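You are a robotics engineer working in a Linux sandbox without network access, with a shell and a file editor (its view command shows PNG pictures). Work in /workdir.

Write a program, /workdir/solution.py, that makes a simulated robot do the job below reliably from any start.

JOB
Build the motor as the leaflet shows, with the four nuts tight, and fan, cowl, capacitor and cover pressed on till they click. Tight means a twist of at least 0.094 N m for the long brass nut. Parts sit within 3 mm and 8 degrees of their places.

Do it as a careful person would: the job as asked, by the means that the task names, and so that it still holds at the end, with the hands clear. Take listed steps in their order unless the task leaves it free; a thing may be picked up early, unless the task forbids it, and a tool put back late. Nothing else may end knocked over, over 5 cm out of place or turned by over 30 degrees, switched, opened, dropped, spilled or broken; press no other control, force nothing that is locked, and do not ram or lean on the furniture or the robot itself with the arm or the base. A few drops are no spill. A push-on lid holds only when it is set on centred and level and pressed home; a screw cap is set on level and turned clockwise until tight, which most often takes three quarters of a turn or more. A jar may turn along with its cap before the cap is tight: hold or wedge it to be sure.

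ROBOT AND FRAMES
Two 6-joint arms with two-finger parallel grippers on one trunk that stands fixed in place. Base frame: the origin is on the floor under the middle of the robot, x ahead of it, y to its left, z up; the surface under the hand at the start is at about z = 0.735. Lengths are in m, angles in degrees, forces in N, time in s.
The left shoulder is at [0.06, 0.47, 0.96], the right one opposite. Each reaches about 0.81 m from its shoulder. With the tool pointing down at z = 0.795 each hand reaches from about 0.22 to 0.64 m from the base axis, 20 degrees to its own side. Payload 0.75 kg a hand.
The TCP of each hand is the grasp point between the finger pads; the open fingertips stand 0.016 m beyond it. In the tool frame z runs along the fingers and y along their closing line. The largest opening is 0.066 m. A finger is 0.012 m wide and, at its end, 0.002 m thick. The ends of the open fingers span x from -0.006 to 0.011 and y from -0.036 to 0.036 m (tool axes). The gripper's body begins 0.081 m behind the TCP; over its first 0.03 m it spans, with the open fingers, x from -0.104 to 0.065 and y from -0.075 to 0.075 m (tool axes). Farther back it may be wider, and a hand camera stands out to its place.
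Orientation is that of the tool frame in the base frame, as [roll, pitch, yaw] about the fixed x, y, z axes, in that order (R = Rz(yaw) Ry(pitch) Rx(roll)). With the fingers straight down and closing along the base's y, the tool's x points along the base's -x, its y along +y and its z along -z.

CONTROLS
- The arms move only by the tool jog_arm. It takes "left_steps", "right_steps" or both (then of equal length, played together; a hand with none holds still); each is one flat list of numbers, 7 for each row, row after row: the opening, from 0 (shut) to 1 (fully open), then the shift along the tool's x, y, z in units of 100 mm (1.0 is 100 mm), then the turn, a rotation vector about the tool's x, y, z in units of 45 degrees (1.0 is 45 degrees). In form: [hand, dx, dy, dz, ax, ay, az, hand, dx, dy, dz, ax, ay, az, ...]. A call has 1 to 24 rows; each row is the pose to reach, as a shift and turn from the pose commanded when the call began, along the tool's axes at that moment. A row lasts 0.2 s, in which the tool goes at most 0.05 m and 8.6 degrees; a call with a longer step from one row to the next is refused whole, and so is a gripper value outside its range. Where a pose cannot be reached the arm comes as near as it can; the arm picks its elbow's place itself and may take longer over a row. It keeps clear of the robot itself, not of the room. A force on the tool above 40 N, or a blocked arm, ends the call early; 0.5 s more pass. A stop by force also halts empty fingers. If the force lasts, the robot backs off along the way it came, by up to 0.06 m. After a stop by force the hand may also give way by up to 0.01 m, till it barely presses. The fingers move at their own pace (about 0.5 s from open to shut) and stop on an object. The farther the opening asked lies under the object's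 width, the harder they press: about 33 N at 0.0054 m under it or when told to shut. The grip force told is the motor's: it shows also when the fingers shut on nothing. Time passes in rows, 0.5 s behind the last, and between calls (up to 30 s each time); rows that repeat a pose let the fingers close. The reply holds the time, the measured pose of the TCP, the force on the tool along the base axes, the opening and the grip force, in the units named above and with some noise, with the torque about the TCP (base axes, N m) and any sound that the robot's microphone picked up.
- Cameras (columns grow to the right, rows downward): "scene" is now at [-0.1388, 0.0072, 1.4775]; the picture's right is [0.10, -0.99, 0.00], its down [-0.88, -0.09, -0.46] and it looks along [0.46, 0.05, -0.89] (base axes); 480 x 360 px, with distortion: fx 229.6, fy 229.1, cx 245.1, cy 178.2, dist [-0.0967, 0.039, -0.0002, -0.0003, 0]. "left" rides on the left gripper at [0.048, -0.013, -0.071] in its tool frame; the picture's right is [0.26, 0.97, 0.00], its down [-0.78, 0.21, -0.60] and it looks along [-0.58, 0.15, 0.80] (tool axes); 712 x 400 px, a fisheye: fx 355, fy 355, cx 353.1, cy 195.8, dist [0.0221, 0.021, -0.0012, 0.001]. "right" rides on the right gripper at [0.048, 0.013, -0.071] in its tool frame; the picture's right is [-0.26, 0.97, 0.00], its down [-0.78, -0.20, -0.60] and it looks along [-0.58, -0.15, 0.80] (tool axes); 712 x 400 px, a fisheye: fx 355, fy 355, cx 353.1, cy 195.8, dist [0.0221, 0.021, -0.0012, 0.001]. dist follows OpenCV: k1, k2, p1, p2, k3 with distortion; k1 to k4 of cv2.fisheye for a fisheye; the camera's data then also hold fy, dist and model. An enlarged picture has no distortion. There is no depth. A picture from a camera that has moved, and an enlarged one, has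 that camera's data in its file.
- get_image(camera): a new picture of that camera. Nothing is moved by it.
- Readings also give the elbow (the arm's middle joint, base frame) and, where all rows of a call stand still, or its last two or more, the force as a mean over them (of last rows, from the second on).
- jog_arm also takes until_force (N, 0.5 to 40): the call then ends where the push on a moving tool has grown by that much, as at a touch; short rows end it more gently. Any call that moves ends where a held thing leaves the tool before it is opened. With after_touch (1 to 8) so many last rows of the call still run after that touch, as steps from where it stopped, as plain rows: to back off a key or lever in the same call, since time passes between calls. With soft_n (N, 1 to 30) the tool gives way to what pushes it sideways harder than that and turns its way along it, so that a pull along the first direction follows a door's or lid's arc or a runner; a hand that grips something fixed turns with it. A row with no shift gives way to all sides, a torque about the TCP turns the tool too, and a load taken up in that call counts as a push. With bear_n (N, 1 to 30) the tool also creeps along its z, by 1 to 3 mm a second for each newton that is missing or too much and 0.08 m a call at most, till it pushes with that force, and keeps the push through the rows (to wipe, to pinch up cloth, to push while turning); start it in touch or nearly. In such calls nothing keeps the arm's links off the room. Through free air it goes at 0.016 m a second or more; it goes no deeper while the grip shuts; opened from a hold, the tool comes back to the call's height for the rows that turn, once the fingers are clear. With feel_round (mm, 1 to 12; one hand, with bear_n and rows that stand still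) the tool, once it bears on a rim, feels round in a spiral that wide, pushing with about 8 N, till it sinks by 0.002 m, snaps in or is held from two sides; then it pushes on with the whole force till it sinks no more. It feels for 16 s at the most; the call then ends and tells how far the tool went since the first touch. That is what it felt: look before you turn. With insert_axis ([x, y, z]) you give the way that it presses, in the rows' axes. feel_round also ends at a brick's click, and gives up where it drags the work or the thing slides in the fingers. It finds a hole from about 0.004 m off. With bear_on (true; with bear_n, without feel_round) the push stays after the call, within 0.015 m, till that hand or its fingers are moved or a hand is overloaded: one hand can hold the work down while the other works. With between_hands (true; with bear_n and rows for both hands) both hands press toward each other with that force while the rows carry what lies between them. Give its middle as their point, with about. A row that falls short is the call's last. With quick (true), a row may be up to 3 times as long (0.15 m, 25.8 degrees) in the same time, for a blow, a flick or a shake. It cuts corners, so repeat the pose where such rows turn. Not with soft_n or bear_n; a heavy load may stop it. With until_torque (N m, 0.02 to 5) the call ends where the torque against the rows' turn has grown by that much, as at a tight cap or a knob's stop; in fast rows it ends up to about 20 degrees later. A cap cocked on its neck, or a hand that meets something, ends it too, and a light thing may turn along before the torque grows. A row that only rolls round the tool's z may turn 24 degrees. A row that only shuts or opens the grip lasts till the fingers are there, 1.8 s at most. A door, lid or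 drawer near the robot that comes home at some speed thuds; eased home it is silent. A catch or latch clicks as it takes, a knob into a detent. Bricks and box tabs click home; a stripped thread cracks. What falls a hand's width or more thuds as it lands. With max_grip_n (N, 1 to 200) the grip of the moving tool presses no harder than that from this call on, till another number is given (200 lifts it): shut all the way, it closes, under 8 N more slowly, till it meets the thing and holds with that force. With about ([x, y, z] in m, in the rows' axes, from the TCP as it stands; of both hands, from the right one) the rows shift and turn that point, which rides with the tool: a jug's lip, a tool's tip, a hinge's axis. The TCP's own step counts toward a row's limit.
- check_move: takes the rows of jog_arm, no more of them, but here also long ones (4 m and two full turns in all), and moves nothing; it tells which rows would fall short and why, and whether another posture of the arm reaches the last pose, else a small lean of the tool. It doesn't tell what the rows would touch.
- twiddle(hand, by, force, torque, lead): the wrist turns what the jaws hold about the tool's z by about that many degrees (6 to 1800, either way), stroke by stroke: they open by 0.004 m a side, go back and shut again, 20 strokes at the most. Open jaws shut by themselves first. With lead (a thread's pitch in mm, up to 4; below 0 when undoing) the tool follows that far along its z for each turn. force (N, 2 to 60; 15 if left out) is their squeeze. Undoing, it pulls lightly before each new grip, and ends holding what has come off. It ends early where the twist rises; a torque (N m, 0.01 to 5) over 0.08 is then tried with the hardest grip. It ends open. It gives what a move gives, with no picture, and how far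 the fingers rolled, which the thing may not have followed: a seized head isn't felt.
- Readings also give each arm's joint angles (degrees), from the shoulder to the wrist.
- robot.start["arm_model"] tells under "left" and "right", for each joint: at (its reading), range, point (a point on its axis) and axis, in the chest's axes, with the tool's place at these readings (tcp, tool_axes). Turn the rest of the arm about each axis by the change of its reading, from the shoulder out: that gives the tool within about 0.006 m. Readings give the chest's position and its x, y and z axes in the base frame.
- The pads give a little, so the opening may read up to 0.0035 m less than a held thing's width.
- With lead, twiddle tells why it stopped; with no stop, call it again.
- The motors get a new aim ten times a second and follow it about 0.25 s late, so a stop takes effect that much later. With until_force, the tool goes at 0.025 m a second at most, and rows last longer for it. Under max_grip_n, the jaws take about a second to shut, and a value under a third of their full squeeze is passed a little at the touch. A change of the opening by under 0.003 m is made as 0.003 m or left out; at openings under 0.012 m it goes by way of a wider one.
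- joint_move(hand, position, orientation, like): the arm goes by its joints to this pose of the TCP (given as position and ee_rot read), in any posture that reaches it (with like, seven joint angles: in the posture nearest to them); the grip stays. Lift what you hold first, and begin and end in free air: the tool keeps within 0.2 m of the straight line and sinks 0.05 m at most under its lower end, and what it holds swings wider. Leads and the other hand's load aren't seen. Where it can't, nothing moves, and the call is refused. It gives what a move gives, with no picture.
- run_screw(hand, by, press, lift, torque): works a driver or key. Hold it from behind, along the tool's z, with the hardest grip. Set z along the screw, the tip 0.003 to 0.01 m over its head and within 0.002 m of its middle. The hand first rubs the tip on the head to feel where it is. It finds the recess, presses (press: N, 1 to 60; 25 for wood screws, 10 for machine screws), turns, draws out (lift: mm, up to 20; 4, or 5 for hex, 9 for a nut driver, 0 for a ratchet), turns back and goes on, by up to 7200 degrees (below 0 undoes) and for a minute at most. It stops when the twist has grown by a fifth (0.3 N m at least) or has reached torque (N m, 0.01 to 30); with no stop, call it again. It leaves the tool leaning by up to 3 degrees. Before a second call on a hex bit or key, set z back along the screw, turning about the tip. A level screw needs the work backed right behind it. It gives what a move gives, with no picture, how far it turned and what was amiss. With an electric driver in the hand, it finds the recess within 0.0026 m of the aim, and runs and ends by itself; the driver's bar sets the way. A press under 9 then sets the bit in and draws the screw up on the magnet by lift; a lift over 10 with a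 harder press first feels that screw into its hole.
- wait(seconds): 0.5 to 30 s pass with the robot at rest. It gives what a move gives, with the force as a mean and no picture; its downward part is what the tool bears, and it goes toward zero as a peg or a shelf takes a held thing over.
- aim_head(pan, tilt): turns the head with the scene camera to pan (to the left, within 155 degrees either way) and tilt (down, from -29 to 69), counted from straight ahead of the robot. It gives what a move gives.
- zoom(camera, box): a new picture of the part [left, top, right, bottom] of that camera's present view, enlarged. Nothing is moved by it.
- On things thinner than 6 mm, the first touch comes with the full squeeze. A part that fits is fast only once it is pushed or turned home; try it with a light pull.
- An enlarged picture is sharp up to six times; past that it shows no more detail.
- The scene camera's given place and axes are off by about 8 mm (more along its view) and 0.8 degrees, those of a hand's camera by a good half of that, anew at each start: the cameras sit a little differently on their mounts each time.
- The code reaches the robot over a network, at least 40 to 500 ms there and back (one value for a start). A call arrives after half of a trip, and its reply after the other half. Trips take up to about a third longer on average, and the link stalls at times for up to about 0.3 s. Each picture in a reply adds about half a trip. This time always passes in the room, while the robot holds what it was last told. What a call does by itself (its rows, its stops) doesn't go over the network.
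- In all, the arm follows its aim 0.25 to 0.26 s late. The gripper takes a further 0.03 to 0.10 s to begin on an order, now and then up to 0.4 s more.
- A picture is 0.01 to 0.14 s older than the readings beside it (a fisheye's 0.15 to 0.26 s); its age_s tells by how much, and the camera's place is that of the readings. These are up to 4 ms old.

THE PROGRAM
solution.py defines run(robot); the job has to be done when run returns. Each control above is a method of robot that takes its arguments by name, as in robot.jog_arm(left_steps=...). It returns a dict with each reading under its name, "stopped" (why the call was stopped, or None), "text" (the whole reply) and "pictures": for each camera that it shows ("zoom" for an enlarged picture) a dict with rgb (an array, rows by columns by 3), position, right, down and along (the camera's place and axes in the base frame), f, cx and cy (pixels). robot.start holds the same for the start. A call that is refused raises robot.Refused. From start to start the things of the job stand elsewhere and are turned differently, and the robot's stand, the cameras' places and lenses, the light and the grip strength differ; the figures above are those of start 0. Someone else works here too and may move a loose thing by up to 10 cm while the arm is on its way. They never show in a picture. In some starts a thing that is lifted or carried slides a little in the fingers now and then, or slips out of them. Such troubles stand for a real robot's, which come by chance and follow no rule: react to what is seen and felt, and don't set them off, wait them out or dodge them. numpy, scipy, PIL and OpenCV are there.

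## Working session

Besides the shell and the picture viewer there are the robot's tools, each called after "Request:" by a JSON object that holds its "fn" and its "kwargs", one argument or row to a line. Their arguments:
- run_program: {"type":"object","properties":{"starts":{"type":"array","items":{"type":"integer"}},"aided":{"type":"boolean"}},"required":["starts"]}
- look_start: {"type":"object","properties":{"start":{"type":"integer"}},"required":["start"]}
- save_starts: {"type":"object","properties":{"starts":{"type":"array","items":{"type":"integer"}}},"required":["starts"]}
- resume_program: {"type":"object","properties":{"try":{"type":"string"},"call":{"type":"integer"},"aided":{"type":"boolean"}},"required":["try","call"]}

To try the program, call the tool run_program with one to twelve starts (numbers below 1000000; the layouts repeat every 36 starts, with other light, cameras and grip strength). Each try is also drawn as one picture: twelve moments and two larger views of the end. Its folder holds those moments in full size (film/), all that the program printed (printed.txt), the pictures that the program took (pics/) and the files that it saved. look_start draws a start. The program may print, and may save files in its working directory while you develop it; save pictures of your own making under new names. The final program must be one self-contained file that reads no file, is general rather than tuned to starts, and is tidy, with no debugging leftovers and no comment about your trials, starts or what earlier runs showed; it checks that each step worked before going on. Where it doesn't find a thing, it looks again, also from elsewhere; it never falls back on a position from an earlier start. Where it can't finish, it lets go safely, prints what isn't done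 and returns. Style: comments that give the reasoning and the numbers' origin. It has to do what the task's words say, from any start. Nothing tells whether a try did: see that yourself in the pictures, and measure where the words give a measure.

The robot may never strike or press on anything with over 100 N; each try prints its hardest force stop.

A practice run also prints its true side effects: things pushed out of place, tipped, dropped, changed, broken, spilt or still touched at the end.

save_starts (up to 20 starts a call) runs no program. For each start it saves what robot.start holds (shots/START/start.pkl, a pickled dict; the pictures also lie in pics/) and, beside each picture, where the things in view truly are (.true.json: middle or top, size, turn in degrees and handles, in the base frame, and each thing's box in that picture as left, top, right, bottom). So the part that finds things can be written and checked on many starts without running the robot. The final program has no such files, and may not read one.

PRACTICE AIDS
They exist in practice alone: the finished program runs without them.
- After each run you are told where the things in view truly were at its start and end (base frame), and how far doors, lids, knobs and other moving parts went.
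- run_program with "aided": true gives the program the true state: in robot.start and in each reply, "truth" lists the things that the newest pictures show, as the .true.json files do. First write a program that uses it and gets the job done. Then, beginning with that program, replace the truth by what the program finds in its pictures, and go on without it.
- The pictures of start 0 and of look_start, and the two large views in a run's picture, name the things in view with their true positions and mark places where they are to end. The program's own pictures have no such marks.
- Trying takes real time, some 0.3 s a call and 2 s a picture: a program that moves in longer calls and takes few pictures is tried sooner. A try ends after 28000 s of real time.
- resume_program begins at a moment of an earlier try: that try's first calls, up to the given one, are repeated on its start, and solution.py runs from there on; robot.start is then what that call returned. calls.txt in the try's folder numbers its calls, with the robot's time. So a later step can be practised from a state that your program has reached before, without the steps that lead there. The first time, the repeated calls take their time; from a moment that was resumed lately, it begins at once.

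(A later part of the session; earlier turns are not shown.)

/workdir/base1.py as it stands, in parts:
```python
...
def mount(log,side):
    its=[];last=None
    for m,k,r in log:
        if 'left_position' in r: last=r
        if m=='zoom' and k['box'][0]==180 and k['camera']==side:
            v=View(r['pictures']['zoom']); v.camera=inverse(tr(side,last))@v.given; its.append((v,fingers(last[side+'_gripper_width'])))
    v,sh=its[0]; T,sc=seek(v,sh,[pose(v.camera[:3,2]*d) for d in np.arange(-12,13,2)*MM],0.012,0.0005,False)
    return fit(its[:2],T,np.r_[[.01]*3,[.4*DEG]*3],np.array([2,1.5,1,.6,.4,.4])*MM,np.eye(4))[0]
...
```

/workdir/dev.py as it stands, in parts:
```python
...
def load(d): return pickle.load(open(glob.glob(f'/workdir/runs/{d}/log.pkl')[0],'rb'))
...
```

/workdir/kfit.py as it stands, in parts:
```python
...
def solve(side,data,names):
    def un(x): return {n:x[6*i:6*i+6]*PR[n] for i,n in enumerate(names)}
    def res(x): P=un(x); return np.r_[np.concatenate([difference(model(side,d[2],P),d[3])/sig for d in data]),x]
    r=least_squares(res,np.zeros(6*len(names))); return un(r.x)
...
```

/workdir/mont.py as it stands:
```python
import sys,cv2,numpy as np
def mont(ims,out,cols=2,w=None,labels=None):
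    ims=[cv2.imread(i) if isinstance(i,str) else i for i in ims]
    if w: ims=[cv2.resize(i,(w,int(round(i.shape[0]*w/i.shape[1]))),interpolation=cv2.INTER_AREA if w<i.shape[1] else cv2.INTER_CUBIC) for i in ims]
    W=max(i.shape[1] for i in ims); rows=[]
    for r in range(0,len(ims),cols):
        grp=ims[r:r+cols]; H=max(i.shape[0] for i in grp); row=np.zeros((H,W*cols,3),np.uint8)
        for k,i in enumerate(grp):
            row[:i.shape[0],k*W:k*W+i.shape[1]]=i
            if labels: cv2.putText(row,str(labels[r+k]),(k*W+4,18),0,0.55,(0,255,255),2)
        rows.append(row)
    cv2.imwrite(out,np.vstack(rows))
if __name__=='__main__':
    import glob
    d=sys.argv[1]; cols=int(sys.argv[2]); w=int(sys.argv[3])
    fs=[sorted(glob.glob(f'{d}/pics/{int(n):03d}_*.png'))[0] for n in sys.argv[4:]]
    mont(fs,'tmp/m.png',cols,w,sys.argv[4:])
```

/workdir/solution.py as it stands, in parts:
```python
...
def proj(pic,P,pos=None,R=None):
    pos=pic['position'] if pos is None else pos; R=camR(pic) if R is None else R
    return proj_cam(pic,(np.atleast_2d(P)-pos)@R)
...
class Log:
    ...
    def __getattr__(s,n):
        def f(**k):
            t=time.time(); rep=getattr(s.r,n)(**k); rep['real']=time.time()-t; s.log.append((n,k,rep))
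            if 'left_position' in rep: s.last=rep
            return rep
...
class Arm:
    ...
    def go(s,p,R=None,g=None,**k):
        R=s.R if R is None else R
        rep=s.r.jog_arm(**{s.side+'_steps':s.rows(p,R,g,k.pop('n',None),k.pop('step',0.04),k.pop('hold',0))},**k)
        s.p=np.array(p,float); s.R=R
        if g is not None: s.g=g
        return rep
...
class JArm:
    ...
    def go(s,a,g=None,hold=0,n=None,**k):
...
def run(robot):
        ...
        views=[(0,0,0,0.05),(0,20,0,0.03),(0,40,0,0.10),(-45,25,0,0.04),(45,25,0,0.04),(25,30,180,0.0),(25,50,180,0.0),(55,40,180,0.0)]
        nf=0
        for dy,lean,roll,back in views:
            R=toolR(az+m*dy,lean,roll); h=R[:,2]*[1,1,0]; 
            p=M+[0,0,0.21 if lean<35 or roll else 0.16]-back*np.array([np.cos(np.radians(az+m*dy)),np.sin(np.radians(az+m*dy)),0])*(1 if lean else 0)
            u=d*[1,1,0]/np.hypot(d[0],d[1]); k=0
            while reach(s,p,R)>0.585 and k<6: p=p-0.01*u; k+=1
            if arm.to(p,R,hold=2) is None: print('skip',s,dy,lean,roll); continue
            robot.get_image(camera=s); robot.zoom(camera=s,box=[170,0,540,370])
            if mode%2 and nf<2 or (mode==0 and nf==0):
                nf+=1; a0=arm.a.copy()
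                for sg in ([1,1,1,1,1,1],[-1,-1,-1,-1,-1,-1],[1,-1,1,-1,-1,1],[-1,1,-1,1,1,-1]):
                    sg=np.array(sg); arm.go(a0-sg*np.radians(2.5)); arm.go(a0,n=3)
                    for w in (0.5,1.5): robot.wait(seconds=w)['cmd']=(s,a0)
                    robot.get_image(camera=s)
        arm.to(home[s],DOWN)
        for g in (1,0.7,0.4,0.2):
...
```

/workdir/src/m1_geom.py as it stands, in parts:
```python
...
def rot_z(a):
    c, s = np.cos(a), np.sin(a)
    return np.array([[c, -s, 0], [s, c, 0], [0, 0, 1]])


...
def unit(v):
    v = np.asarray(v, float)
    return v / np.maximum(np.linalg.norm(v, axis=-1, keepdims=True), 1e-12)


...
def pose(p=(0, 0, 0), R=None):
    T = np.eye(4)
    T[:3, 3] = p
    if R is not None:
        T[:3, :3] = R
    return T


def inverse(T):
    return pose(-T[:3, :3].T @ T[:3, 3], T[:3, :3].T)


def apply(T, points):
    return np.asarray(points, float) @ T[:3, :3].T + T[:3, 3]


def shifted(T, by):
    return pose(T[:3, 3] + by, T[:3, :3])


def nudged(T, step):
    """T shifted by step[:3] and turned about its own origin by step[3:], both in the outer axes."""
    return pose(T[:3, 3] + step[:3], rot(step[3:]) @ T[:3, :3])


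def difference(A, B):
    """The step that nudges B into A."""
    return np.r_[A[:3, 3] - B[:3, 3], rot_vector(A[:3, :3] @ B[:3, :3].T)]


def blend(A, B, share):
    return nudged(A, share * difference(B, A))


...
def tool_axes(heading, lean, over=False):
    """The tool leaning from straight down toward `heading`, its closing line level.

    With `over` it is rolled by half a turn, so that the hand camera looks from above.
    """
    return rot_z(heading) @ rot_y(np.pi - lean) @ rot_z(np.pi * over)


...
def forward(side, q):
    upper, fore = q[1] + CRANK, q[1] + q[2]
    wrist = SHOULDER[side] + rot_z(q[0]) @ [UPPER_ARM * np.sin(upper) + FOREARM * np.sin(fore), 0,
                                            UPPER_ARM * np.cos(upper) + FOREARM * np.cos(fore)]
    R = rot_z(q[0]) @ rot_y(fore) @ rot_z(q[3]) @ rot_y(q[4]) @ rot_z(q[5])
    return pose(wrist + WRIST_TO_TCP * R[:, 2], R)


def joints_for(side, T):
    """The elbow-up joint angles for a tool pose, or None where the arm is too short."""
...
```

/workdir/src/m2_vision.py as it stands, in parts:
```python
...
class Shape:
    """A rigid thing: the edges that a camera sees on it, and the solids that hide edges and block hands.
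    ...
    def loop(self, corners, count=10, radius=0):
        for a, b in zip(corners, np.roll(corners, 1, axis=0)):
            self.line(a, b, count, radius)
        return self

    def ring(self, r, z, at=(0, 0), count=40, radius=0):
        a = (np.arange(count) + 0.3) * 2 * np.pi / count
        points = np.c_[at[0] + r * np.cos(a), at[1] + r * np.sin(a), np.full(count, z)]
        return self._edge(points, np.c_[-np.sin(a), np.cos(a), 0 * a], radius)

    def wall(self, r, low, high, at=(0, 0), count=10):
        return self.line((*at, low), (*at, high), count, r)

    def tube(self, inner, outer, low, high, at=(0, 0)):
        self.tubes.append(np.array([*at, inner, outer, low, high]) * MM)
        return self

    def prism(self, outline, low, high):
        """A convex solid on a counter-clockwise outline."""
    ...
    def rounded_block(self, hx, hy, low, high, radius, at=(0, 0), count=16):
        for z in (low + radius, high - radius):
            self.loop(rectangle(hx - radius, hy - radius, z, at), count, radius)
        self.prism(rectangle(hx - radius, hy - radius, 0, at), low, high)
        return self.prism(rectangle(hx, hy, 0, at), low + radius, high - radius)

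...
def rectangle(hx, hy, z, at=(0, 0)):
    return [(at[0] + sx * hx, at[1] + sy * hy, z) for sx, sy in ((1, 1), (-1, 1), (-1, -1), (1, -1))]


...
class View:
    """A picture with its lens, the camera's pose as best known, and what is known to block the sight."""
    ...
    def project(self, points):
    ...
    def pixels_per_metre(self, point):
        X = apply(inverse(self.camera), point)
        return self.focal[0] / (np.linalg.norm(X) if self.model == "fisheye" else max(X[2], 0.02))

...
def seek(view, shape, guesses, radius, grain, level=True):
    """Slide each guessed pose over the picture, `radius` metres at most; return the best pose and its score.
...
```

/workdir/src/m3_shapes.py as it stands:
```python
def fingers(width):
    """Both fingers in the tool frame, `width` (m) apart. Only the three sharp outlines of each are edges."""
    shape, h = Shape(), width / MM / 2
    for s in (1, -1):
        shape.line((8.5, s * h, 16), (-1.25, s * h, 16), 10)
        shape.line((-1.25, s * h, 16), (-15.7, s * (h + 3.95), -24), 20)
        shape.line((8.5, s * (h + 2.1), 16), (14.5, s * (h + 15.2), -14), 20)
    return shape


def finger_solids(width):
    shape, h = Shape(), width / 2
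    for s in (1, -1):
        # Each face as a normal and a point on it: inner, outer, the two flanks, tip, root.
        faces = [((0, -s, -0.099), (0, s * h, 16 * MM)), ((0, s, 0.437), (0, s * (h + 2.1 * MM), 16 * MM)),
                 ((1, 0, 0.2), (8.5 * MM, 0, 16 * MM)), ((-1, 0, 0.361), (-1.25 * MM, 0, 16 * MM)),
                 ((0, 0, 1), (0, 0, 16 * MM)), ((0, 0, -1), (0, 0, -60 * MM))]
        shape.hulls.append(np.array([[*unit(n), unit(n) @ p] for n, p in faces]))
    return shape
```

```bash
cd /workdir; cat > src/m4_arm.py <<'EOF'
# ---------------------------------------------------------------- the arms
# All poses from here on are in the bench frame: origin on the motor's axis at the tray's top, axes
# along the motor base's edges.

class Trouble(Exception):
    """A step did not go as planned."""


class Link:
    """The robot, with its latest readings."""

    def __init__(self, robot):
        self.robot, self.readings = robot, robot.start

    def call(self, control, **arguments):
        try:
            reply = getattr(self.robot, control)(**arguments)
        except self.robot.Refused as refusal:
            raise Trouble(f"{control} was refused: {refusal}") from refusal
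        if "left_position" in reply:
            self.readings = reply
        return reply

    def picture(self, camera, box=None):
        if box is None:
            return self.call("get_image", camera=camera)["pictures"][camera]
        return self.call("zoom", camera=camera, box=[int(round(x)) for x in box])["pictures"]["zoom"]


class Geometry:
    """Where a hand truly is for given joint readings.

    The readings are off by a constant for each joint; besides, the arm's foot and the fingers sit a
    little beside their nominal places. These 18 numbers are fitted to views of the motor base.
    """

    SPREAD = np.r_[[3 * DEG] * 6, [15 * MM] * 3, 0.6 * DEG, 0.6 * DEG, 2 * DEG, [1 * MM] * 3, [0.4 * DEG] * 3]

    def __init__(self, side, stand):
        self.side, self.stand, self.fixes = side, stand, []
        self._set(np.zeros(18))

    def _set(self, numbers):
        self.numbers, shoulder = numbers, pose(SHOULDER[self.side])
        self.foot = self.stand @ nudged(shoulder, numbers[6:12]) @ inverse(shoulder)
        self.tip = nudged(np.eye(4), numbers[12:])

    def tool(self, q):
        return self.foot @ forward(self.side, q + self.numbers[:6]) @ self.tip

    def joints(self, T):
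        q = joints_for(self.side, inverse(self.foot) @ T @ inverse(self.tip))
        return None if q is None else q - self.numbers[:6]

    def add_fix(self, q, T):
        """Refit with one more observation: the tool was at T when the joints read q."""
        self.fixes.append((q, T))
        weight = np.ones(len(self.fixes))

        def misses(numbers):
            self._set(numbers)
            # A fix is good to about 0.2 mm and 0.06 degrees.
            return np.array([difference(self.tool(a), b) for a, b in self.fixes]) / np.repeat([0.2 * MM, 0.06 * DEG], 3)

        numbers = self.numbers
        for round_ in range(4):
            now = misses(numbers)
            if round_ > 1 and len(self.fixes) > 3:
                weight = 1 / (1 + (now ** 2).mean(1) / 4)
            J = np.stack([(misses(numbers + d) - now) / 1e-6 for d in 1e-6 * np.eye(18)], -1) * weight[:, None, None]
            J, now = J.reshape(-1, 18), (now * weight[:, None]).ravel()
            numbers = numbers - np.linalg.solve(J.T @ J + np.diag(self.SPREAD ** -2), J.T @ now + numbers / self.SPREAD ** 2)
        self._set(numbers)


class Arm:
    """One arm, moved in terms of its joints, because that is where its friction acts."""

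    # A joint stays put until its command is this far ahead (half the dead band, measured by reversing it).
    PLAY = np.array([0.19, 0.72, 0.40, 0.15, 0.20, 0.25]) * DEG
    JAWS = 0.066

    def __init__(self, link, side, stand):
        self.link, self.side, self.geometry = link, side, Geometry(side, stand)
        self.aim, self.way, self.bias, self.opening = self.q, np.zeros(6), np.zeros(6), 1.0
        self.given_eye = inverse(self.read) @ View(link.robot.start["pictures"][side]).given
        self.eye = self.given_eye  # the camera's true pose in the tool frame

    def reading(self, name):
        return self.link.readings[f"{self.side}_{name}"]

    @property
    def read(self):
        return pose(self.reading("position"), Rotation.from_euler("xyz", self.reading("ee_rot"), degrees=True).as_matrix())

    @property
    def q(self):
        return joints_for(self.side, self.read)

    @property
    def tool(self):
        return self.geometry.tool(self.q)

    @property
    def width(self):
        return self.reading("gripper_width")

    def sag(self, q):
        """The middle of each joint's dead band: gravity pulls shoulder, elbow and wrist below their commands."""
        reach = UPPER_ARM * np.sin(q[1] + CRANK) + FOREARM * np.sin(q[1] + q[2])
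        return self.bias + np.array([0, 2.6 * reach, 0.42 * np.sin(q[1] + q[2]), 0, 0.15, 0]) * DEG

    def send(self, aims, **options):
        """Command the joints through `aims`, one row each; returns why the move was stopped, if it was."""
        path = [self.aim]
        for aim in aims:
            step = difference(forward(self.side, aim), forward(self.side, path[-1]))
            parts = 1 + int(max(np.linalg.norm(step[:3]) / 0.046, np.linalg.norm(step[3:]) / (8.2 * DEG)))
            path += list(np.linspace(path[-1], aim, parts + 1)[1:])
        for first in range(1, len(path), 24):
            back = inverse(forward(self.side, path[first - 1]))
            steps = [difference(back @ forward(self.side, aim), np.eye(4)) for aim in path[first:first + 24]]
            rows = [float(x) for step in steps for x in (self.opening, *step[:3] / 0.1, *step[3:] / (45 * DEG))]
            reply = self.link.call("jog_arm", **{self.side + "_steps": rows}, **options)
            self.aim = path[first + len(steps) - 1]
            if reply["stopped"]:
                self.aim, self.way = self.q - self.sag(self.q), np.zeros(6)
                return reply["stopped"]
        return None

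    def aims_for(self, path):
        """Commands that lead each joint by its play in the direction that it is to go."""
        aims, before = [], self.q
        for q in path:
            self.way = np.where(np.abs(q - before) > 0.015 * DEG, np.sign(q - before), self.way)
            aims.append(q - self.sag(q) + self.PLAY * self.way)
            before = q
        return aims

    def follow(self, path, hold=0, **options):
        """Move through free air along a list of joint angles, and learn from what is left over."""
        aims = self.aims_for(path)
        stopped = self.send(aims + aims[-1:] * hold, **options)
        if stopped:
            raise Trouble(f"the {self.side} arm was stopped: {stopped}")
        self.bias = self.bias + np.clip(self.q - path[-1], -0.6 * DEG, 0.6 * DEG)

    def swing(self, q, hold=0):
        """Go to joint angles `q`, slowly at both ends, so that the arm neither flings its load nor overshoots."""
        start = self.q
        poses = [forward(self.side, a) for a in np.linspace(start, q, 6)]
        steps = np.array([difference(a, b) for a, b in zip(poses[1:], poses)])
        rows = 2 + int(1.3 * max(np.linalg.norm(steps[:, :3], axis=1).sum() / 0.046,
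                                 np.linalg.norm(steps[:, 3:], axis=1).sum() / (8.2 * DEG)))
        self.follow([start + (q - start) * share for share in eased(rows)], hold)

    def line(self, T, step):
        """Joint angles along the straight line to T, about `step` metres apart."""
        start = self.tool
        way = difference(T, start)
        rows = 1 + int(max(np.linalg.norm(way[:3]) / step, np.linalg.norm(way[3:]) / (5 * DEG)))
        path = [self.geometry.joints(blend(start, T, share)) for share in eased(rows)]
        if any(q is None for q in path):
            raise Trouble(f"out of the {self.side} arm's reach")
        return path

    def glide(self, T, step=15 * MM, hold=0):
        self.follow(self.line(T, step), hold)

    def set_jaws(self, width, **options):
        self.opening = float(np.clip(width / self.JAWS, 0, 1))
        return self.send([self.aim], **options)

    def look(self, at=None, size=0.05):
        """A picture from the hand camera: all of it, or an enlarged square of `size` metres about a point."""
        box = None
        if at is not None:
            lens = View(self.link.robot.start["pictures"][self.side], self.tool @ self.eye)
            height, width = lens.rgb.shape[:2]
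            half = float(np.clip(size * lens.pixels_per_metre(at) / 2, width / 12, height / 2 - 1))
            middle = np.clip(lens.project(at)[0], half, [width - half, height - half])
            box = [*(middle - half), *(middle + half)]
        view = View(self.link.picture(self.side, box))
        view.q = joints_for(self.side, view.given @ inverse(self.given_eye))
        view.tool = self.geometry.tool(view.q)
        view.camera = view.tool @ self.eye
        view.blockers = [(finger_solids(self.width), view.tool)]
        return view

    def find_fingers(self):
        """Measure how the camera sits on the hand, from the fingers' outlines at two openings."""
        self.link.call("wait", seconds=0.5)
        items = []
        for width in (self.JAWS, 0.6 * self.JAWS):
            self.set_jaws(width)
            self.link.call("wait", seconds=0.5)
            view = View(self.link.picture(self.side, [180, 40, 530, 390]))
            view.camera = self.given_eye = inverse(self.read) @ view.given
            items.append((view, fingers(self.width)))
        self.set_jaws(self.JAWS)
        for view, _ in items:
            view.camera = self.given_eye
        guesses = [pose(self.given_eye[:3, 2] * depth * MM) for depth in range(-12, 13, 2)]
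        T, _ = seek(*items[0], guesses, 12 * MM, 0.5 * MM, level=False)
        T, agree = fit(items, T, np.repeat([10 * MM, 0.4 * DEG], 3), np.array([2, 1.5, 1, 0.6, 0.4, 0.4]) * MM, np.eye(4))
        self.eye = inverse(T) @ self.given_eye
        return agree


def eased(rows):
    """Shares of a way for each of so many rows: a slow start and a slow end."""
    t = np.arange(1, rows + 1) / rows
    return t - 0.3 * np.sin(2 * np.pi * t) / (2 * np.pi) - 0.25 * np.sin(4 * np.pi * t) / (4 * np.pi)
EOF
cat >> src/m3_shapes.py <<'EOF'


ROD, ROD_TOP, FLANGE_TOP, SEAT_TOP = 28.0, 131.9, 41.65, 51.2
CUP, CUP_TOP, BOX, BOX_TOP = (0, 72.0), 27.85, (0, -69.85), 34.0


def motor_base():
    shape = Shape().rounded_block(50, 95, 0, 8.1, 2.25, count=20).tube(0, 28, 0, 34)
    shape.loop(rectangle(36.85, 36.85, FLANGE_TOP), 14).loop(rectangle(36.85, 36.85, 34), 10)
    shape.prism(rectangle(36.85, 36.85, 0), 34, FLANGE_TOP)
    for x, y, _ in rectangle(ROD, ROD, 0):
        shape.wall(2.9, FLANGE_TOP + 2, ROD_TOP - 2, (x, y), 14).ring(2, ROD_TOP, (x, y), 10)
        shape.tube(0, 2.9, FLANGE_TOP, ROD_TOP - 1, (x, y))
    for x, y, _ in rectangle(40.05, 84.6, 0):  # bolt heads
        shape.ring(3.75, 11.05, (x, y), 10)
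    shape.ring(25.4, 46.75).ring(23.6, 46.75).tube(23.6, 25.4, FLANGE_TOP, 46.75)  # spigot
    shape.ring(16.3, SEAT_TOP).ring(13.1, SEAT_TOP).tube(13.1, 16.3, FLANGE_TOP, SEAT_TOP).ring(6.5, 41.75, count=20)
    shape.ring(15.85, CUP_TOP, CUP, 24).ring(13.8, CUP_TOP, CUP, 24).wall(15.85, 8.1, CUP_TOP, CUP, 5)
    shape.tube(13.8, 15.85, 8.1, CUP_TOP, CUP)
    shape.loop(rectangle(23.6, 17.55, BOX_TOP - 1.4, BOX), 10, 1.4)
    return shape.prism(rectangle(25, 18.95, 0, BOX), 8.1, BOX_TOP - 1.4)


BASE = motor_base()
EOF
cat > build.py <<'EOF'
"""python3 build.py [exp.py]: concatenates src modules (+ dev logging and an experiment) into solution.py"""
import glob,sys
t='\n\n\n'.join(open(f).read().strip('\n') for f in sorted(glob.glob('/workdir/src/m[0-9]_*.py')))+'\n'
if len(sys.argv)>1:
    t+='\n\n'+open('/workdir/devlog.py').read()
    for f in sys.argv[1:]: t+='\n\n'+open(f).read()
open('/workdir/solution.py','w').write(t); compile(t,'s','exec'); print(len(t.split('\n')),'lines')
EOF
cat > devlog.py <<'EOF'
import pickle, time, traceback, os
np.set_printoptions(precision=2, suppress=True, linewidth=200)
def d6(d): return f"{d[:3]*1000} {np.degrees(d[3:])}"
class Log:
    def __init__(s, robot): s.r=robot; s.log=[('start',{},robot.start)]; s.start=robot.start; s.Refused=robot.Refused; s.notes=[]; s.truth={}
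    def __getattr__(s, n):
        def f(**k):
            rep=getattr(s.r,n)(**k); keep=dict(rep)
            if rep.get('pictures'): keep['pictures']={c:{a:b for a,b in p.items() if a!='rgb'} for c,p in rep['pictures'].items()}
            s.log.append((n,k,keep)); return rep
        return f
    def note(s, tag, **k): s.notes.append((len(s.log)-1,tag,k))
    def save(s): pickle.dump((s.log,s.notes),open('log.pkl','wb'))
def run(robot):
    t0=time.time(); c0=time.process_time(); robot=Log(robot)
    try: main(robot)
    except Exception: print(traceback.format_exc()[-1500:])
    robot.save(); print('calls',len(robot.log),'real %.0f cpu %.0f'%(time.time()-t0,time.process_time()-c0))
EOF
cat runs/006_start15/calls.txt | head -12; ls runs/006_start15/pics | head -12
```

```text
1 2.4 s joint_move
2 3.6 s joint_move
3 6.8 s jog_arm
4 6.9 s get_image
5 7.0 s zoom
6 8.1 s jog_arm
7 9.4 s jog_arm
8 10.5 s wait
9 12.6 s wait
10 12.7 s get_image
11 13.7 s jog_arm
12 14.9 s jog_arm
000_left.json
000_left.png
000_right.json
000_right.png
000_scene.json
000_scene.png
005_right.json
005_right.png
006_zoom.json
006_zoom.png
012_right.json
012_right.png
```

```bash
cd /workdir; df -h . | tail -1; cat >> dev.py <<'EOF'
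class Pic(dict):
    def __missing__(s,k):
        if k=='rgb': return cv2.imread(s['file'])[:,:,::-1].copy()
        raise KeyError(k)
def load2(d):
    d=glob.glob(f'/workdir/runs/{d}')[-1]; log,notes=pickle.load(open(d+'/log.pkl','rb'))
    fs=[f for f in sorted(glob.glob(d+'/pics/*.png'),key=lambda f:int(f.split('/')[-1].split('_')[0]))]
    n=sum(len(r.get('pictures') or {}) for m,k,r in log[1:]); fs=fs[len(fs)-n:]; i=0
    for m,k,r in log[1:]:
        for c in (r.get('pictures') or {}): r['pictures'][c]=Pic(r['pictures'][c],file=fs[i]); i+=1
    return log,notes
def noted_view(log,note):
    i,tag,k=note; v=View(list(log[i][2]['pictures'].values())[0],k['camera']); v.tool=k.get('tool')
    if 'width' in k: v.blockers=[(finger_solids(k['width']),k['tool'])]
    return v
EOF
cat > src/m6_bench.py <<'EOF'
# ---------------------------------------------------------------- setting up

FINGERTIP = np.array([3.6, 0, 16]) * MM  # midway between the fingers' ends, in the tool frame
LIMITS = np.array([[-170, -95, 22, -165, 12, -165], [170, 67, 160, 165, 112, 165]]) * DEG


def within_limits(q):
    return q is not None and bool(((q >= LIMITS[0]) & (q <= LIMITS[1])).all())


def azimuth(arm, point):
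    way = point - apply(arm.geometry.foot, SHOULDER[arm.side])
    return np.arctan2(way[1], way[0])


def rest_joints(side):
    """The hand drawn back to its own side, above everything and out of the head camera's way."""
    return joints_for(side, pose(SHOULDER[side] + [0.28, 0, 0.10], tool_axes(0, 0)))


def fix_on_base(arm, view, shape=BASE, doubt=0.0):
    """Improve the arm's geometry from a view of the motor base, which may lie `doubt` metres beside where it should."""
    T = np.eye(4)
    if doubt:
        sight = unit(-view.camera[:3, 3])
        guesses = [pose(sight * depth * doubt, rot(sight * roll * doubt))
                   for depth in (-0.3, 0, 0.3) for roll in np.linspace(-4, 4, 3 + 2 * int(doubt / (10 * MM)))]
        T, _ = seek(view, shape, guesses, doubt, 2 * MM, level=False)
    reaches = np.array([6, 5, 4, 3, 2, 1.5, 1, 0.7, 0.5] if doubt else [2, 1.5, 1, 0.7, 0.5]) * MM
    T, agree = fit([(view, shape)], T, np.repeat([30 * MM, 5 * DEG], 3), reaches)
    if agree > 0.68:
        arm.geometry.add_fix(view.q, inverse(T) @ view.tool)
    return T, agree


def calibrate(arm):
    """Look at the motor base from postures that differ in every joint."""
    toward = azimuth(arm, np.zeros(3))
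    doubts = [35 * MM, 20 * MM, 15 * MM, 10 * MM]
    for turn, lean, sight in ((0, 15, 38), (0, 38, 52), (-45, 25, 42), (45, 25, 42), (20, 0, 45), (-20, 8, 22),
                              (30, 40, 52), (-30, 40, 52), (0, 0, 30)):
        fixes = len(arm.geometry.fixes)
        if fixes == 6:
            return
        R = tool_axes(toward + turn * DEG, lean * DEG)
        # The fingertips stay 45 mm above the rods; the camera sees the flange at `sight` degrees from straight down.
        tip = np.array([0, 0, ROD_TOP + 45 * MM / MM]) * MM
        eye = tip + R @ (arm.eye[:3, 3] - FINGERTIP)
        back = rot_z(toward + turn * DEG) @ [-(eye[2] - FLANGE_TOP * MM) * np.tan(sight * DEG), 0, 0]
        T = pose(tip - R @ FINGERTIP + back - eye * [1, 1, 0], R)
        options = [arm.geometry.joints(shifted(T, rot_z(toward) @ [-nearer * MM, 0, 0])) for nearer in range(0, 90, 10)]
        options = [q for q in options if within_limits(q)]
        if options:
            arm.swing(options[0], hold=2)
            view = arm.look(np.array([0, 0, 50 * MM]), 0.25)
            X, agree = fix_on_base(arm, view, doubt=doubts[min(fixes, 3)])
            print("cal", arm.side, turn, lean, round(agree, 2), d6(difference(X, np.eye(4))))  # DEV
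    if len(arm.geometry.fixes) < 4:
        raise Trouble(f"the {arm.side} hand's camera does not make out the motor base")
EOF
cat > exp1.py <<'EOF'
def setup(robot):
    link=Link(robot); M=np.array(robot.start['truth'][0]['centre'])+[0.125,-0.16,-0.009]
    stand=pose(-M); A={s:Arm(link,s,stand) for s in SHOULDER}
    for s,arm in A.items():
        q=rest_joints(s); T=forward(s,q)
        link.call('joint_move',hand=s,position=[float(x) for x in T[:3,3]],orientation=[float(x) for x in Rotation.from_matrix(T[:3,:3]).as_euler('xyz',degrees=True)]); arm.aim=q
        print(s,'fingers',round(arm.find_fingers(),2),d6(difference(arm.eye,arm.given_eye)))
    for s,arm in A.items():
        calibrate(arm); arm.swing(rest_joints(s)); g=arm.geometry
        print(s,'rms',d6(np.sqrt(np.mean([difference(g.tool(a),b)**2 for a,b in g.fixes],0))))
    return link,A,M
def shot(robot,arm,tag,at,size,**k):
    v=arm.look(at,size); robot.note(tag,camera=v.camera,tool=v.tool,width=arm.width,at=at,side=arm.side,**k); return v
def main(robot):
    link,A,M=setup(robot); truth=robot.start['truth']
    things=[(t['name'],np.array(t['centre'])-M,max(t['size'])) for t in truth]
    seen=set(); todo=[]
    for n,c,s in things:
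        if n not in seen: seen.add(n); todo.append((n,c,s))
    if abs(M[0]-.392)<.01: todo+=[('cowl',np.array([.063,-.15,.016]),.07),('cover',np.array([-.065,-.17,.006]),.07),('cap',np.array([-.075,-.11,.026]),.07),('stand',np.array([-.025,.26,.015]),.06)]
    for s,arm in A.items():
        for n,c,size in todo:
            if (c[1]>0)!=(s=='left'): continue
            az=azimuth(arm,c)
            for turn,lean,sight in ((-55,20,50),(0,0,25),(55,20,50)):
                R=tool_axes(az+turn*DEG,lean*DEG); tip=np.array([0,0,.15 if s=='left' else .11]); tip[2]=.16 if np.hypot(*c[:2])<.24 else tip[2]
                eye=tip+R@(arm.eye[:3,3]-FINGERTIP); back=rot_z(az+turn*DEG)@[-(eye[2]-c[2])*np.tan(sight*DEG),0,0]
                T=pose(tip-R@FINGERTIP+back-eye*[1,1,0]+c*[1,1,0],R)
                o=[arm.geometry.joints(shifted(T,rot_z(az)@[-k*MM,0,0])) for k in range(0,60,10)]; o=[q for q in o if within_limits(q)]
                if not o or arm.geometry.tool(o[0])[0,3]+M[0]<.17: continue
                up=arm.geometry.joints(shifted(arm.tool,[0,0,max(0,.19-arm.tool[2,3])]))
                if np.abs(o[0][0]-arm.q[0])>.0 and up is not None and arm.tool[2,3]<.16: arm.swing(up)
                arm.swing(o[0],hold=2); shot(robot,arm,n,c,size*1.2+.03)
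        up=arm.geometry.joints(shifted(arm.tool,[0,0,max(0,.2-arm.tool[2,3])]))
        if up is not None: arm.swing(up)
        # settling test above the motor
        for heading,lean in ((45,35),(0,42)):
            R=tool_axes(heading*DEG*(1 if s=='right' else -1),lean*DEG); T=pose(np.array([0,0,.23])-R@FINGERTIP,R); q=arm.geometry.joints(T)
            if not within_limits(q): continue
            arm.swing(q); out=[]
            for z,dx,dy in ((-30,0,0),(-40,0,0),(-45,0,0),(-48,0,0),(-50,0,0),(-52,0,0),(-54,1,0),(-55,1,0),(-56,1,-1),(-57,1,-1),(-58,0,0),(-59,0,0),(-59,0,0),(-50,0,0),(-55,0,0),(-57,0,0),(-59,0,0)):
                G=shifted(T,np.array([dx,dy,z])*MM); arm.glide(G,10*MM); e=(apply(arm.tool,FINGERTIP)-apply(G,FINGERTIP))/MM
                robot.note('settle',side=s,aim=arm.aim,q=arm.q,goal=arm.geometry.joints(G),way=arm.way,bias=arm.bias,e=e); out.append(np.hypot(e[0],e[1]))
            print(s,heading,np.array(out).round(1)); arm.glide(T)
        arm.swing(rest_joints(s))
EOF
python3 build.py exp1.py
```

```text
/dev/vda        252G  2.4G   79G   3% /
795 lines
```

Request:
{"fn": "run_program", "kwargs": {
  "starts": [0,15,4],
  "aided": true
}}

```text
start 0: the program ran to its end; ended at 377 s after 194 calls; force stops 0; side effects: none; picture: runs/007_start0/film.png
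truly, at the start (base frame, m): wave spring middle [0.267, 0.21, 0.756], turned -90.0 degrees; small ball bearing middle [0.267, 0.27, 0.757], turned -90.0 degrees; small ball bearing middle [0.267, 0.33, 0.757], turned -90.0 degrees; small stator middle [0.416, 0.22, 0.783], turned 41.0 degrees; small rotor middle [0.416, 0.309, 0.81], turned 132.0 degrees; top end shield middle [0.224, 0.099, 0.759], turned -162.0 degrees; tie rod washer middle [0.262, -0.1, 0.756], turned -90.0 degrees; tie rod washer middle [0.262, -0.148, 0.756], turned -90.0 degrees; tie rod washer middle [0.262, -0.196, 0.756], turned -90.0 degrees; tie rod washer middle [0.262, -0.244, 0.756], turned -90.0 degrees; slinger ring middle [0.477, 0.33, 0.755], turned -90.0 degrees; long brass nut middle [0.312, 0.235, 0.756], turned -49.0 degrees; long brass nut middle [0.384, -0.2, 0.756], turned 6.0 degrees; long brass nut middle [0.493, -0.274, 0.756], turned 135.0 degrees; long brass nut middle [0.309, -0.303, 0.756], turned 55.0 degrees; cooling fan middle [0.544, -0.207, 0.754], turned -161.0 degrees
truly, at the end (base frame, m): wave spring middle [0.267, 0.21, 0.756], turned -90.0 degrees; small ball bearing middle [0.267, 0.27, 0.757], turned -90.0 degrees; small ball bearing middle [0.267, 0.33, 0.757], turned -90.0 degrees; small stator middle [0.416, 0.22, 0.783], turned 41.0 degrees; small rotor middle [0.416, 0.309, 0.81], turned 132.0 degrees; top end shield middle [0.224, 0.099, 0.759], turned -162.0 degrees; tie rod washer middle [0.262, -0.1, 0.756], turned -90.0 degrees; tie rod washer middle [0.262, -0.148, 0.756], turned -90.0 degrees; tie rod washer middle [0.262, -0.196, 0.756], turned -90.0 degrees; tie rod washer middle [0.262, -0.244, 0.756], turned -90.0 degrees;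 long brass nut middle [0.312, 0.235, 0.756], turned -49.0 degrees; long brass nut middle [0.384, -0.2, 0.756], turned 6.0 degrees; long brass nut middle [0.493, -0.274, 0.756], turned 135.0 degrees; long brass nut middle [0.309, -0.303, 0.756], turned 55.0 degrees; cooling fan middle [0.544, -0.207, 0.754], turned -161.0 degrees; fan cowl middle [0.443, -0.111, 0.763], turned 177.0 degrees
left fingers 0.99 [2.5  1.76 2.05] [-0.49 -0.02  0.02]
right fingers 1.0 [-1.56  1.03  4.21] [-0.34 -0.05  0.36]
cal left 0 15 0.87 [-9.45  7.75 -1.11] [-1.13  4.33  3.86]
cal left 0 38 0.91 [-0.84 -1.   -1.41] [ 0.01  0.34 -0.18]
cal left -45 25 0.89 [ 0.23  0.61 -1.43] [ 0.29 -0.02  0.12]
cal left 45 25 0.83 [ 0.15 -1.4   0.58] [-0.21 -0.09 -0.01]
cal left 20 0 0.91 [-0.17 -0.1   0.51] [-0.04  0.02  0.  ]
cal left -20 8 0.9 [-0.35 -0.36 -0.04] [-0.05  0.02 -0.03]
left rms [0.17 0.14 0.11] [0.08 0.02 0.03]
cal right 0 15 0.8 [ 4.78 -4.22 -0.91] [-0.52  0.02 -2.31]
cal right 0 38 0.85 [-1.87  0.48 -0.27] [0.26 0.32 0.22]
cal right -45 25 0.81 [-1.24  0.32 -0.77] [ 0.1   0.04 -0.03]
cal right 45 25 0.86 [ 0.2  -0.52 -0.53] [-0.02 -0.07  0.02]
cal right 20 0 0.84 [-0.01 -0.17  0.2 ] [ 0.01  0.03 -0.  ]
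cal right -20 8 0.87 [ 0.11 -0.06 -0.09] [ 0.   -0.02  0.02]
right rms [0.08 0.07 0.11] [0.01 0.02 0.01]
left 45 [0.8 0.7 0.5 2.  0.2 0.1 1.5 1.1 0.9 0.9 1.5 0.9 1.1 0.9 0.7 0.9 2. ]
left 0 [2.6 0.9 1.  0.6 1.  1.4 1.5 0.8 2.3 0.9 0.2 1.8 1.6 1.1 0.7 2.  1.6]
right 45 [1.6 0.8 1.6 2.8 1.8 1.2 0.5 1.6 1.3 0.7 0.7 0.9 0.9 0.8 1.4 0.8 0.9]
right 0 [0.4 0.8 0.3 1.3 1.9 0.8 0.9 2.7 0.1 1.7 1.3 1.8 0.7 1.6 2.  0.4 0.7]
calls 195 real 380 cpu 5

start 15: the program ran to its end; ended at 202 s after 136 calls; force stops 0; side effects: none; picture: runs/007_start15/film.png
truly, at the start (base frame, m): wave spring middle [0.317, 0.06, 0.756], turned -90.0 degrees; small ball bearing middle [0.317, 0.12, 0.757], turned -90.0 degrees; small ball bearing middle [0.317, 0.18, 0.757], turned -90.0 degrees; small stator middle [0.393, 0.053, 0.783], turned -161.0 degrees; small rotor middle [0.329, 0.233, 0.81], turned -4.0 degrees; top end shield middle [0.572, 0.073, 0.759], turned -154.0 degrees; tie rod washer middle [0.312, -0.25, 0.756], turned -90.0 degrees; tie rod washer middle [0.312, -0.298, 0.756], turned -90.0 degrees; tie rod washer middle [0.312, -0.346, 0.756], turned -90.0 degrees; tie rod washer middle [0.312, -0.394, 0.756], turned -90.0 degrees; slinger ring middle [0.527, 0.18, 0.755], turned -90.0 degrees; long brass nut middle [0.275, -0.48, 0.756], turned 94.0 degrees; long brass nut middle [0.407, -0.277, 0.756], turned -52.0 degrees; long brass nut middle [0.606, -0.226, 0.744], turned -59.0 degrees; long brass nut middle [0.367, -0.478, 0.756], turned 147.0 degrees; cooling fan middle [0.319, -0.111, 0.754], turned -97.0 degrees
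truly, at the end (base frame, m): wave spring middle [0.317, 0.06, 0.756], turned -90.0 degrees; small ball bearing middle [0.317, 0.12, 0.757], turned -90.0 degrees; small ball bearing middle [0.317, 0.18, 0.757], turned -90.0 degrees; small stator middle [0.393, 0.053, 0.783], turned -161.0 degrees; small rotor middle [0.329, 0.233, 0.81], turned -4.0 degrees; top end shield middle [0.572, 0.073, 0.759], turned -154.0 degrees; tie rod washer middle [0.312, -0.25, 0.756], turned -90.0 degrees; tie rod washer middle [0.312, -0.298, 0.756], turned -90.0 degrees; tie rod washer middle [0.312, -0.346, 0.756], turned -90.0 degrees; tie rod washer middle [0.312, -0.394, 0.756], turned -90.0 degrees; slinger ring middle [0.527, 0.18, 0.755], turned -90.0 degrees; long brass nut middle [0.275, -0.48, 0.756], turned 94.0 degrees; long brass nut middle [0.407, -0.277, 0.756], turned -52.0 degrees; long brass nut middle [0.367, -0.478, 0.756], turned 147.0 degrees; cooling fan middle [0.319, -0.111, 0.754], turned -97.0 degrees; fan cowl middle [0.482, -0.348, 0.763], turned 51.0 degrees
left fingers 0.99 [-0.7  -3.2  -2.95] [ 0.2  -0.1  -0.29]
right fingers 0.99 [0.64 2.69 3.52] [-0.31  0.04  0.35]
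cal left 0 15 0.85 [ 1.63 10.64 -4.52] [1.62 0.78 1.56]
cal left 0 38 0.89 [-0.14 -1.14 -0.39] [-0.18  0.19 -0.11]
cal left -45 25 0.89 [ 0.96 -0.26 -0.03] [ 0.11 -0.07  0.01]
cal left 45 25 0.85 [ 0.53 -0.15 -0.06] [-0.01  0.01  0.05]
cal left 20 0 0.85 [ 0.33  0.25 -0.01] [ 0.05 -0.03 -0.01]
cal left -20 8 0.84 [-0.1   0.16 -0.16] [ 0.03  0.03 -0.  ]
left rms [0.09 0.09 0.06] [0.01 0.01 0.02]
cal right 0 15 0.78 [ 3.43 -5.89 -3.65] [-3.49 -2.55  4.45]
cal right 0 38 0.78 [ 0.7  -1.4  -0.48] [-0.26 -0.13 -0.07]
cal right -45 25 0.81 [-0.61  2.61  0.2 ] [0.19 0.03 0.02]
cal right 45 25 0.85 [-0.52  1.43  0.58] [ 0.02 -0.03  0.01]
cal right 20 0 0.8 [-0.12  0.22 -0.04] [0.03 0.01 0.02]
cal right -20 8 0.85 [-0.11 -0.31 -0.1 ] [ 0.03 -0.07 -0.05]
right rms [0.15 0.34 0.06] [0.03 0.03 0.02]
right 45 [0.6 0.5 1.2 0.4 1.1 0.7 0.3 1.  1.  0.9 2.4 1.6 1.9 0.6 2.1 1.1 0.4]
right 0 [1.  0.4 0.2 0.9 1.5 1.1 0.8 0.8 1.2 1.6 1.  2.2 0.8 1.  1.6 0.4 2. ]
calls 137 real 212 cpu 4

start 4: the program ran to its end; ended at 217 s after 141 calls; force stops 0; side effects: none; picture: runs/007_start4/film.png
truly, at the start (base frame, m): wave spring middle [0.417, 0.16, 0.756], turned -90.0 degrees; small ball bearing middle [0.417, 0.22, 0.757], turned -90.0 degrees; small ball bearing middle [0.417, 0.28, 0.757], turned -90.0 degrees; small stator middle [0.66, 0.074, 0.783], turned 40.0 degrees; small rotor middle [0.639, 0.345, 0.81], turned 41.0 degrees; top end shield middle [0.532, 0.181, 0.759], turned -131.0 degrees; tie rod washer middle [0.412, -0.15, 0.756], turned -90.0 degrees; tie rod washer middle [0.412, -0.198, 0.756], turned -90.0 degrees; tie rod washer middle [0.412, -0.246, 0.756], turned -90.0 degrees; tie rod washer middle [0.412, -0.294, 0.756],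 turned -90.0 degrees; slinger ring middle [0.627, 0.28, 0.755], turned -90.0 degrees; long brass nut middle [0.382, 0.097, 0.756], turned 123.0 degrees; long brass nut middle [0.568, -0.214, 0.756], turned -14.0 degrees; long brass nut middle [0.639, -0.176, 0.756], turned 13.0 degrees; long brass nut middle [0.378, -0.367, 0.756], turned 161.0 degrees; cooling fan middle [0.385, -0.089, 0.754], turned 55.0 degrees
truly, at the end (base frame, m): wave spring middle [0.417, 0.16, 0.756], turned -90.0 degrees; small ball bearing middle [0.417, 0.22, 0.757], turned -90.0 degrees; small ball bearing middle [0.417, 0.28, 0.757], turned -90.0 degrees; small stator middle [0.66, 0.074, 0.783], turned 40.0 degrees; small rotor middle [0.639, 0.345, 0.81], turned 41.0 degrees; top end shield middle [0.532, 0.181, 0.759], turned -131.0 degrees; tie rod washer middle [0.412, -0.15, 0.756], turned -90.0 degrees; tie rod washer middle [0.412, -0.198, 0.756], turned -90.0 degrees; tie rod washer middle [0.412, -0.246, 0.756], turned -90.0 degrees; tie rod washer middle [0.412, -0.294, 0.756], turned -90.0 degrees; slinger ring middle [0.627, 0.28, 0.755], turned -90.0 degrees; long brass nut middle [0.382, 0.097, 0.756], turned 123.0 degrees; long brass nut middle [0.378, -0.367, 0.756], turned 161.0 degrees; cooling fan middle [0.385, -0.089, 0.754], turned 55.0 degrees; fan cowl middle [0.694, -0.29, 0.763], turned 98.0 degrees; white capacitor middle [0.624, -0.212, 0.773], turned 171.0 degrees
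left fingers 1.0 [ 2.79 -0.21 -4.75] [0.13 0.35 0.13]
right fingers 1.0 [-2.08 -2.76  6.58] [0.08 0.22 0.74]
cal left 0 15 0.84 [-10.83  -1.12   0.09] [-2.69  4.13  1.74]
cal left 0 38 0.85 [ 1.09  0.34 -0.07] [ 0.12 -0.02  0.19]
cal left -45 25 0.88 [ 0.13 -0.78  0.02] [ 0.01 -0.13 -0.03]
cal left 45 25 0.8 [ 0.43 -0.59 -0.11] [-0.01  0.09 -0.07]
cal left 20 0 0.84 [-0.27  0.    0.09] [-0.03  0.03  0.  ]
cal left -20 8 0.8 [-0.46  0.42  0.04] [0.07 0.07 0.01]
left rms [0.08 0.09 0.09] [0.03 0.04 0.02]
cal right 0 15 0.78 [  1.31 -16.1   -7.77] [-2.43  1.3  -2.91]
cal right 0 38 0.74 [-1.33  1.78 -0.89] [0.36 0.27 0.5 ]
cal right -45 25 0.81 [-0.9   1.15  0.06] [0.19 0.12 0.06]
cal right 45 25 0.82 [-0.26  0.66  0.45] [0.12 0.03 0.13]
cal right 20 0 0.81 [ 0.11 -0.43 -0.14] [-0.01 -0.06  0.02]
cal right -20 8 0.78 [ 0.82  0.17 -0.1 ] [-0.05 -0.05  0.08]
right rms [0.21 0.11 0.07] [0.04 0.02 0.05]
left 45 [1.8 2.4 2.2 1.8 0.8 1.1 1.4 1.1 1.5 3.3 1.7 1.7 0.3 1.  2.1 1.  0.5]
right 45 [2.1 0.9 1.1 1.4 0.5 1.3 1.  2.7 0.7 2.6 2.4 1.7 0.4 1.7 1.4 0.9 0.8]
calls 142 real 235 cpu 4
```

```bash
cd /workdir; cat > an6.py <<'EOF'
from dev import *
log,notes=load2('007_start0')
N=[n for n in notes if n[1]=='settle']
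for blk in (N[0:17],N[34:51]):
    p=None
    for i,t,k in blk:
        rows=len(log[i][1][k['side']+'_steps'])//7
        if p is not None: print(rows,'daim',np.degrees(k['aim']-p['aim']),'dq',np.degrees(k['q']-p['q']),'lag',np.degrees(k['q']-k['aim']),'e',k['e'].round(1))
        p=k
    print()
EOF
python3 an6.py
```

```text
2 daim [ 0.    0.76  1.13  0.05 -1.65 -0.61] dq [-0.04  0.78  1.16  0.58 -1.63 -1.36] lag [-0.17  0.37  0.1   0.21  0.47 -0.05] e [ 0.5  0.5 -0.2]
1 daim [ 0.04  0.35  0.46 -0.67 -0.86  0.9 ] dq [ 0.01  0.35  0.51 -0.17 -1.1   0.13] lag [-0.2   0.37  0.15  0.7   0.23 -0.81] e [ 0.3 -0.4  0.2]
1 daim [ 0.03  0.23  0.23 -0.09 -0.26  0.29] dq [-0.04  0.3   0.11 -0.83 -0.09  0.95] lag [-0.27  0.44  0.04 -0.05  0.39 -0.15] e [-1.6 -1.2 -0.4]
1 daim [ 0.06  0.08  0.3   0.97 -0.5  -1.19] dq [ 0.04  0.13  0.21  0.83 -0.4  -0.4 ] lag [-0.28  0.48 -0.06 -0.18  0.49  0.63] e [ 0.  -0.2  0. ]
1 daim [ 0.01  0.11  0.28  0.06 -0.43 -0.43] dq [ 0.01  0.07  0.26 -0.   -0.38 -0.59] lag [-0.29  0.44 -0.08 -0.24  0.54  0.48] e [-0.1 -0.   0.4]
1 daim [ 0.11  0.3   0.04  0.01 -0.35  0.77] dq [ 0.26  0.43 -0.03 -0.09 -0.08  0.33] lag [-0.14  0.57 -0.15 -0.34  0.81  0.04] e [ 0.7  1.3 -1.3]
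1 daim [-0.53 -1.49  0.16  0.13 -0.43 -0.61] dq [-0.16 -0.12  0.27  0.78 -0.78 -0.83] lag [ 0.23  1.93 -0.03  0.31  0.46 -0.17] e [1.1 0.1 0.8]
1 daim [-0.07  1.73 -1.03 -0.79  0.66  0.93] dq [-0.07  0.04  0.02 -0.9  -0.    0.52] lag [ 0.24  0.24  1.02  0.19 -0.2  -0.58] e [-0.9 -0.1  1.1]
1 daim [-0.01  0.33 -0.16  0.71  0.1  -0.52] dq [ 0.02  0.43 -0.    0.32  0.07  0.2 ] lag [ 0.27  0.33  1.18 -0.2  -0.23  0.15] e [-0.4  0.8 -2. ]
1 daim [-0.06 -1.69  1.09  0.18 -0.67 -0.35] dq [-0.05 -0.12 -0.09  0.53 -0.03 -0.46] lag [ 0.27  1.9  -0.01  0.15  0.41  0.03] e [ 1.4 -0.5  0.9]
1 daim [-0.   -0.05  0.47 -0.61 -0.41  0.57] dq [-0.02 -0.3   0.8  -0.4  -0.68  0.14] lag [ 0.26  1.66  0.32  0.36  0.14 -0.39] e [-0.8  0.3  0.6]
1 daim [ 0.4   1.69 -1.12  0.39  0.67 -0.57] dq [-0.06  0.5  -0.53 -0.05  0.84 -0.16] lag [-0.2   0.47  0.91 -0.07  0.31  0.02] e [-1.1  0.2 -2.1]
2 daim [ 0.08 -2.4  -0.6  -0.51  0.93  0.99] dq [ 0.07 -1.07 -0.31 -0.5   0.54  0.85] lag [-0.22  1.8   1.2  -0.06 -0.09 -0.12] e [-0.8 -0.4 -0.2]
1 daim [ 0.01  1.94  0.97  0.78 -0.84 -1.08] dq [-0.05  0.25  0.09  0.48 -0.38 -0.45] lag [-0.27  0.11  0.32 -0.35  0.37  0.5 ] e [-0.2 -0.6  2.8]
1 daim [ 0.06  0.41  0.25  0.07 -0.39 -0.22] dq [ 0.03  0.63  0.28  0.39 -0.76 -0.35] lag [-0.3   0.32  0.34 -0.03  0.    0.37] e [ 0.7 -0.6 -1.3]
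1 daim [ 0.02 -1.49  0.15 -0.54  0.43  0.54] dq [ 0.03 -0.02  0.2  -0.27  0.58 -0.07] lag [-0.29  1.8   0.39  0.24  0.15 -0.23] e [-1.   1.7 -1.8]

2 daim [ 0.16  0.53  1.13 -0.4  -1.5   0.44] dq [ 0.08  0.54  0.97 -0.25 -1.17  0.08] lag [-0.48  0.67 -0.09  0.39  0.5  -0.54] e [ 0.4 -0.8  0.2]
1 daim [ 0.08  0.24  0.71 -0.34 -1.11  0.61] dq [ 0.26  0.5   0.27 -0.38 -0.68  0.62] lag [-0.3   0.93 -0.53  0.34  0.93 -0.54] e [-1.1  1.2 -0.5]
1 daim [-0.56 -1.54  0.76 -0.07 -0.9   0.15] dq [ 0.02 -0.37  1.68 -0.15 -1.67  0.34] lag [ 0.28  2.1   0.39  0.26  0.15 -0.35] e [-2.8  0.  -2.1]
1 daim [-0.2   1.81 -1.19  0.    0.69 -0.58] dq [-0.02  0.23 -0.45 -0.26  0.54  0.06] lag [0.47 0.52 1.12 0.01 0.01 0.3 ] e [-1.7 -0.4 -0.3]
1 daim [-0.19  0.25 -0.05  0.48 -0.79 -0.04] dq [-0.1   0.32 -0.23  0.05 -0.44 -0.03] lag [ 0.56  0.58  0.94 -0.42  0.35  0.3 ] e [-0.1  1.2  0.8]
1 daim [-0.19  0.15  1.01  0.14 -0.2  -0.07] dq [-0.31  0.2   0.3   0.46 -0.46 -0.19] lag [ 0.43  0.64  0.23 -0.1   0.1   0.18] e [ 0.5  0.  -0.9]
1 daim [ 0.51 -0.    0.01 -0.66  0.5   0.67] dq [ 0.03  0.06  0.01 -0.13  0.51  0.14] lag [-0.05  0.7   0.24  0.43  0.11 -0.35] e [-0.1 -1.6 -1.6]
1 daim [ 0.04 -1.62  0.4  -0.26 -1.1   0.05] dq [ 0.   -0.13  0.16 -0.46 -0.66  0.34] lag [-0.09  2.19 -0.01  0.23  0.55 -0.06] e [1.3 0.4 1.2]
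1 daim [ 0.04  0.    0.35  0.46 -0.19 -0.74] dq [ 0.03 -0.08  0.54 -0.14 -0.55  0.12] lag [-0.1   2.11  0.19 -0.37  0.19  0.79] e [ 0.7 -0.   0.4]
1 daim [ 0.17  1.66 -1.03  0.15  0.7  -0.09] dq [ 0.09  0.03 -0.1   0.33  0.3  -0.51] lag [-0.18  0.48  1.12 -0.19 -0.21  0.37] e [ 0.1 -0.7  1. ]
1 daim [ 0.08  0.25 -0.04 -0.52 -0.56  0.97] dq [ 0.01  0.15  0.09 -0.09 -0.12  0.19] lag [-0.26  0.39  1.25  0.25  0.23 -0.4 ] e [ 0.1 -0.9 -0.1]
1 daim [ 0.08  0.09 -0.13 -0.13 -0.04  0.28] dq [ 0.02  0.35 -0.47  0.02  0.12 -0.02] lag [-0.31  0.65  0.9   0.4   0.39 -0.7 ] e [ 0.7  0.5 -0.8]
1 daim [ 0.06 -2.2  -0.57  0.51  1.62 -0.69] dq [ 0.04 -0.59 -0.62  0.28  1.51  0.29] lag [-0.33  2.27  0.85  0.17  0.28  0.28] e [-0.2 -0.8 -2.1]
1 daim [ 0.02  1.54  1.37 -0.57 -1.46 -0.21] dq [ 0.02 -0.1   0.4  -0.3  -1.21 -0.55] lag [-0.34  0.63 -0.12  0.44  0.52 -0.05] e [0.7 1.2 3.6]
1 daim [ 0.    0.31  0.37 -0.05 -0.15  0.94] dq [ 0.01  0.12  0.74 -0.39 -0.46  0.37] lag [-0.33  0.44  0.25  0.09  0.22 -0.63] e [ 0.2 -0.8  0.2]
1 daim [-0.01  0.3  -0.98  0.56 -0.    0.19] dq [-0.01  0.37 -0.05  0.51 -0.28  0.32] lag [-0.33  0.5   1.18  0.05 -0.06 -0.5 ] e [-0.6  0.6 -1.1]
```

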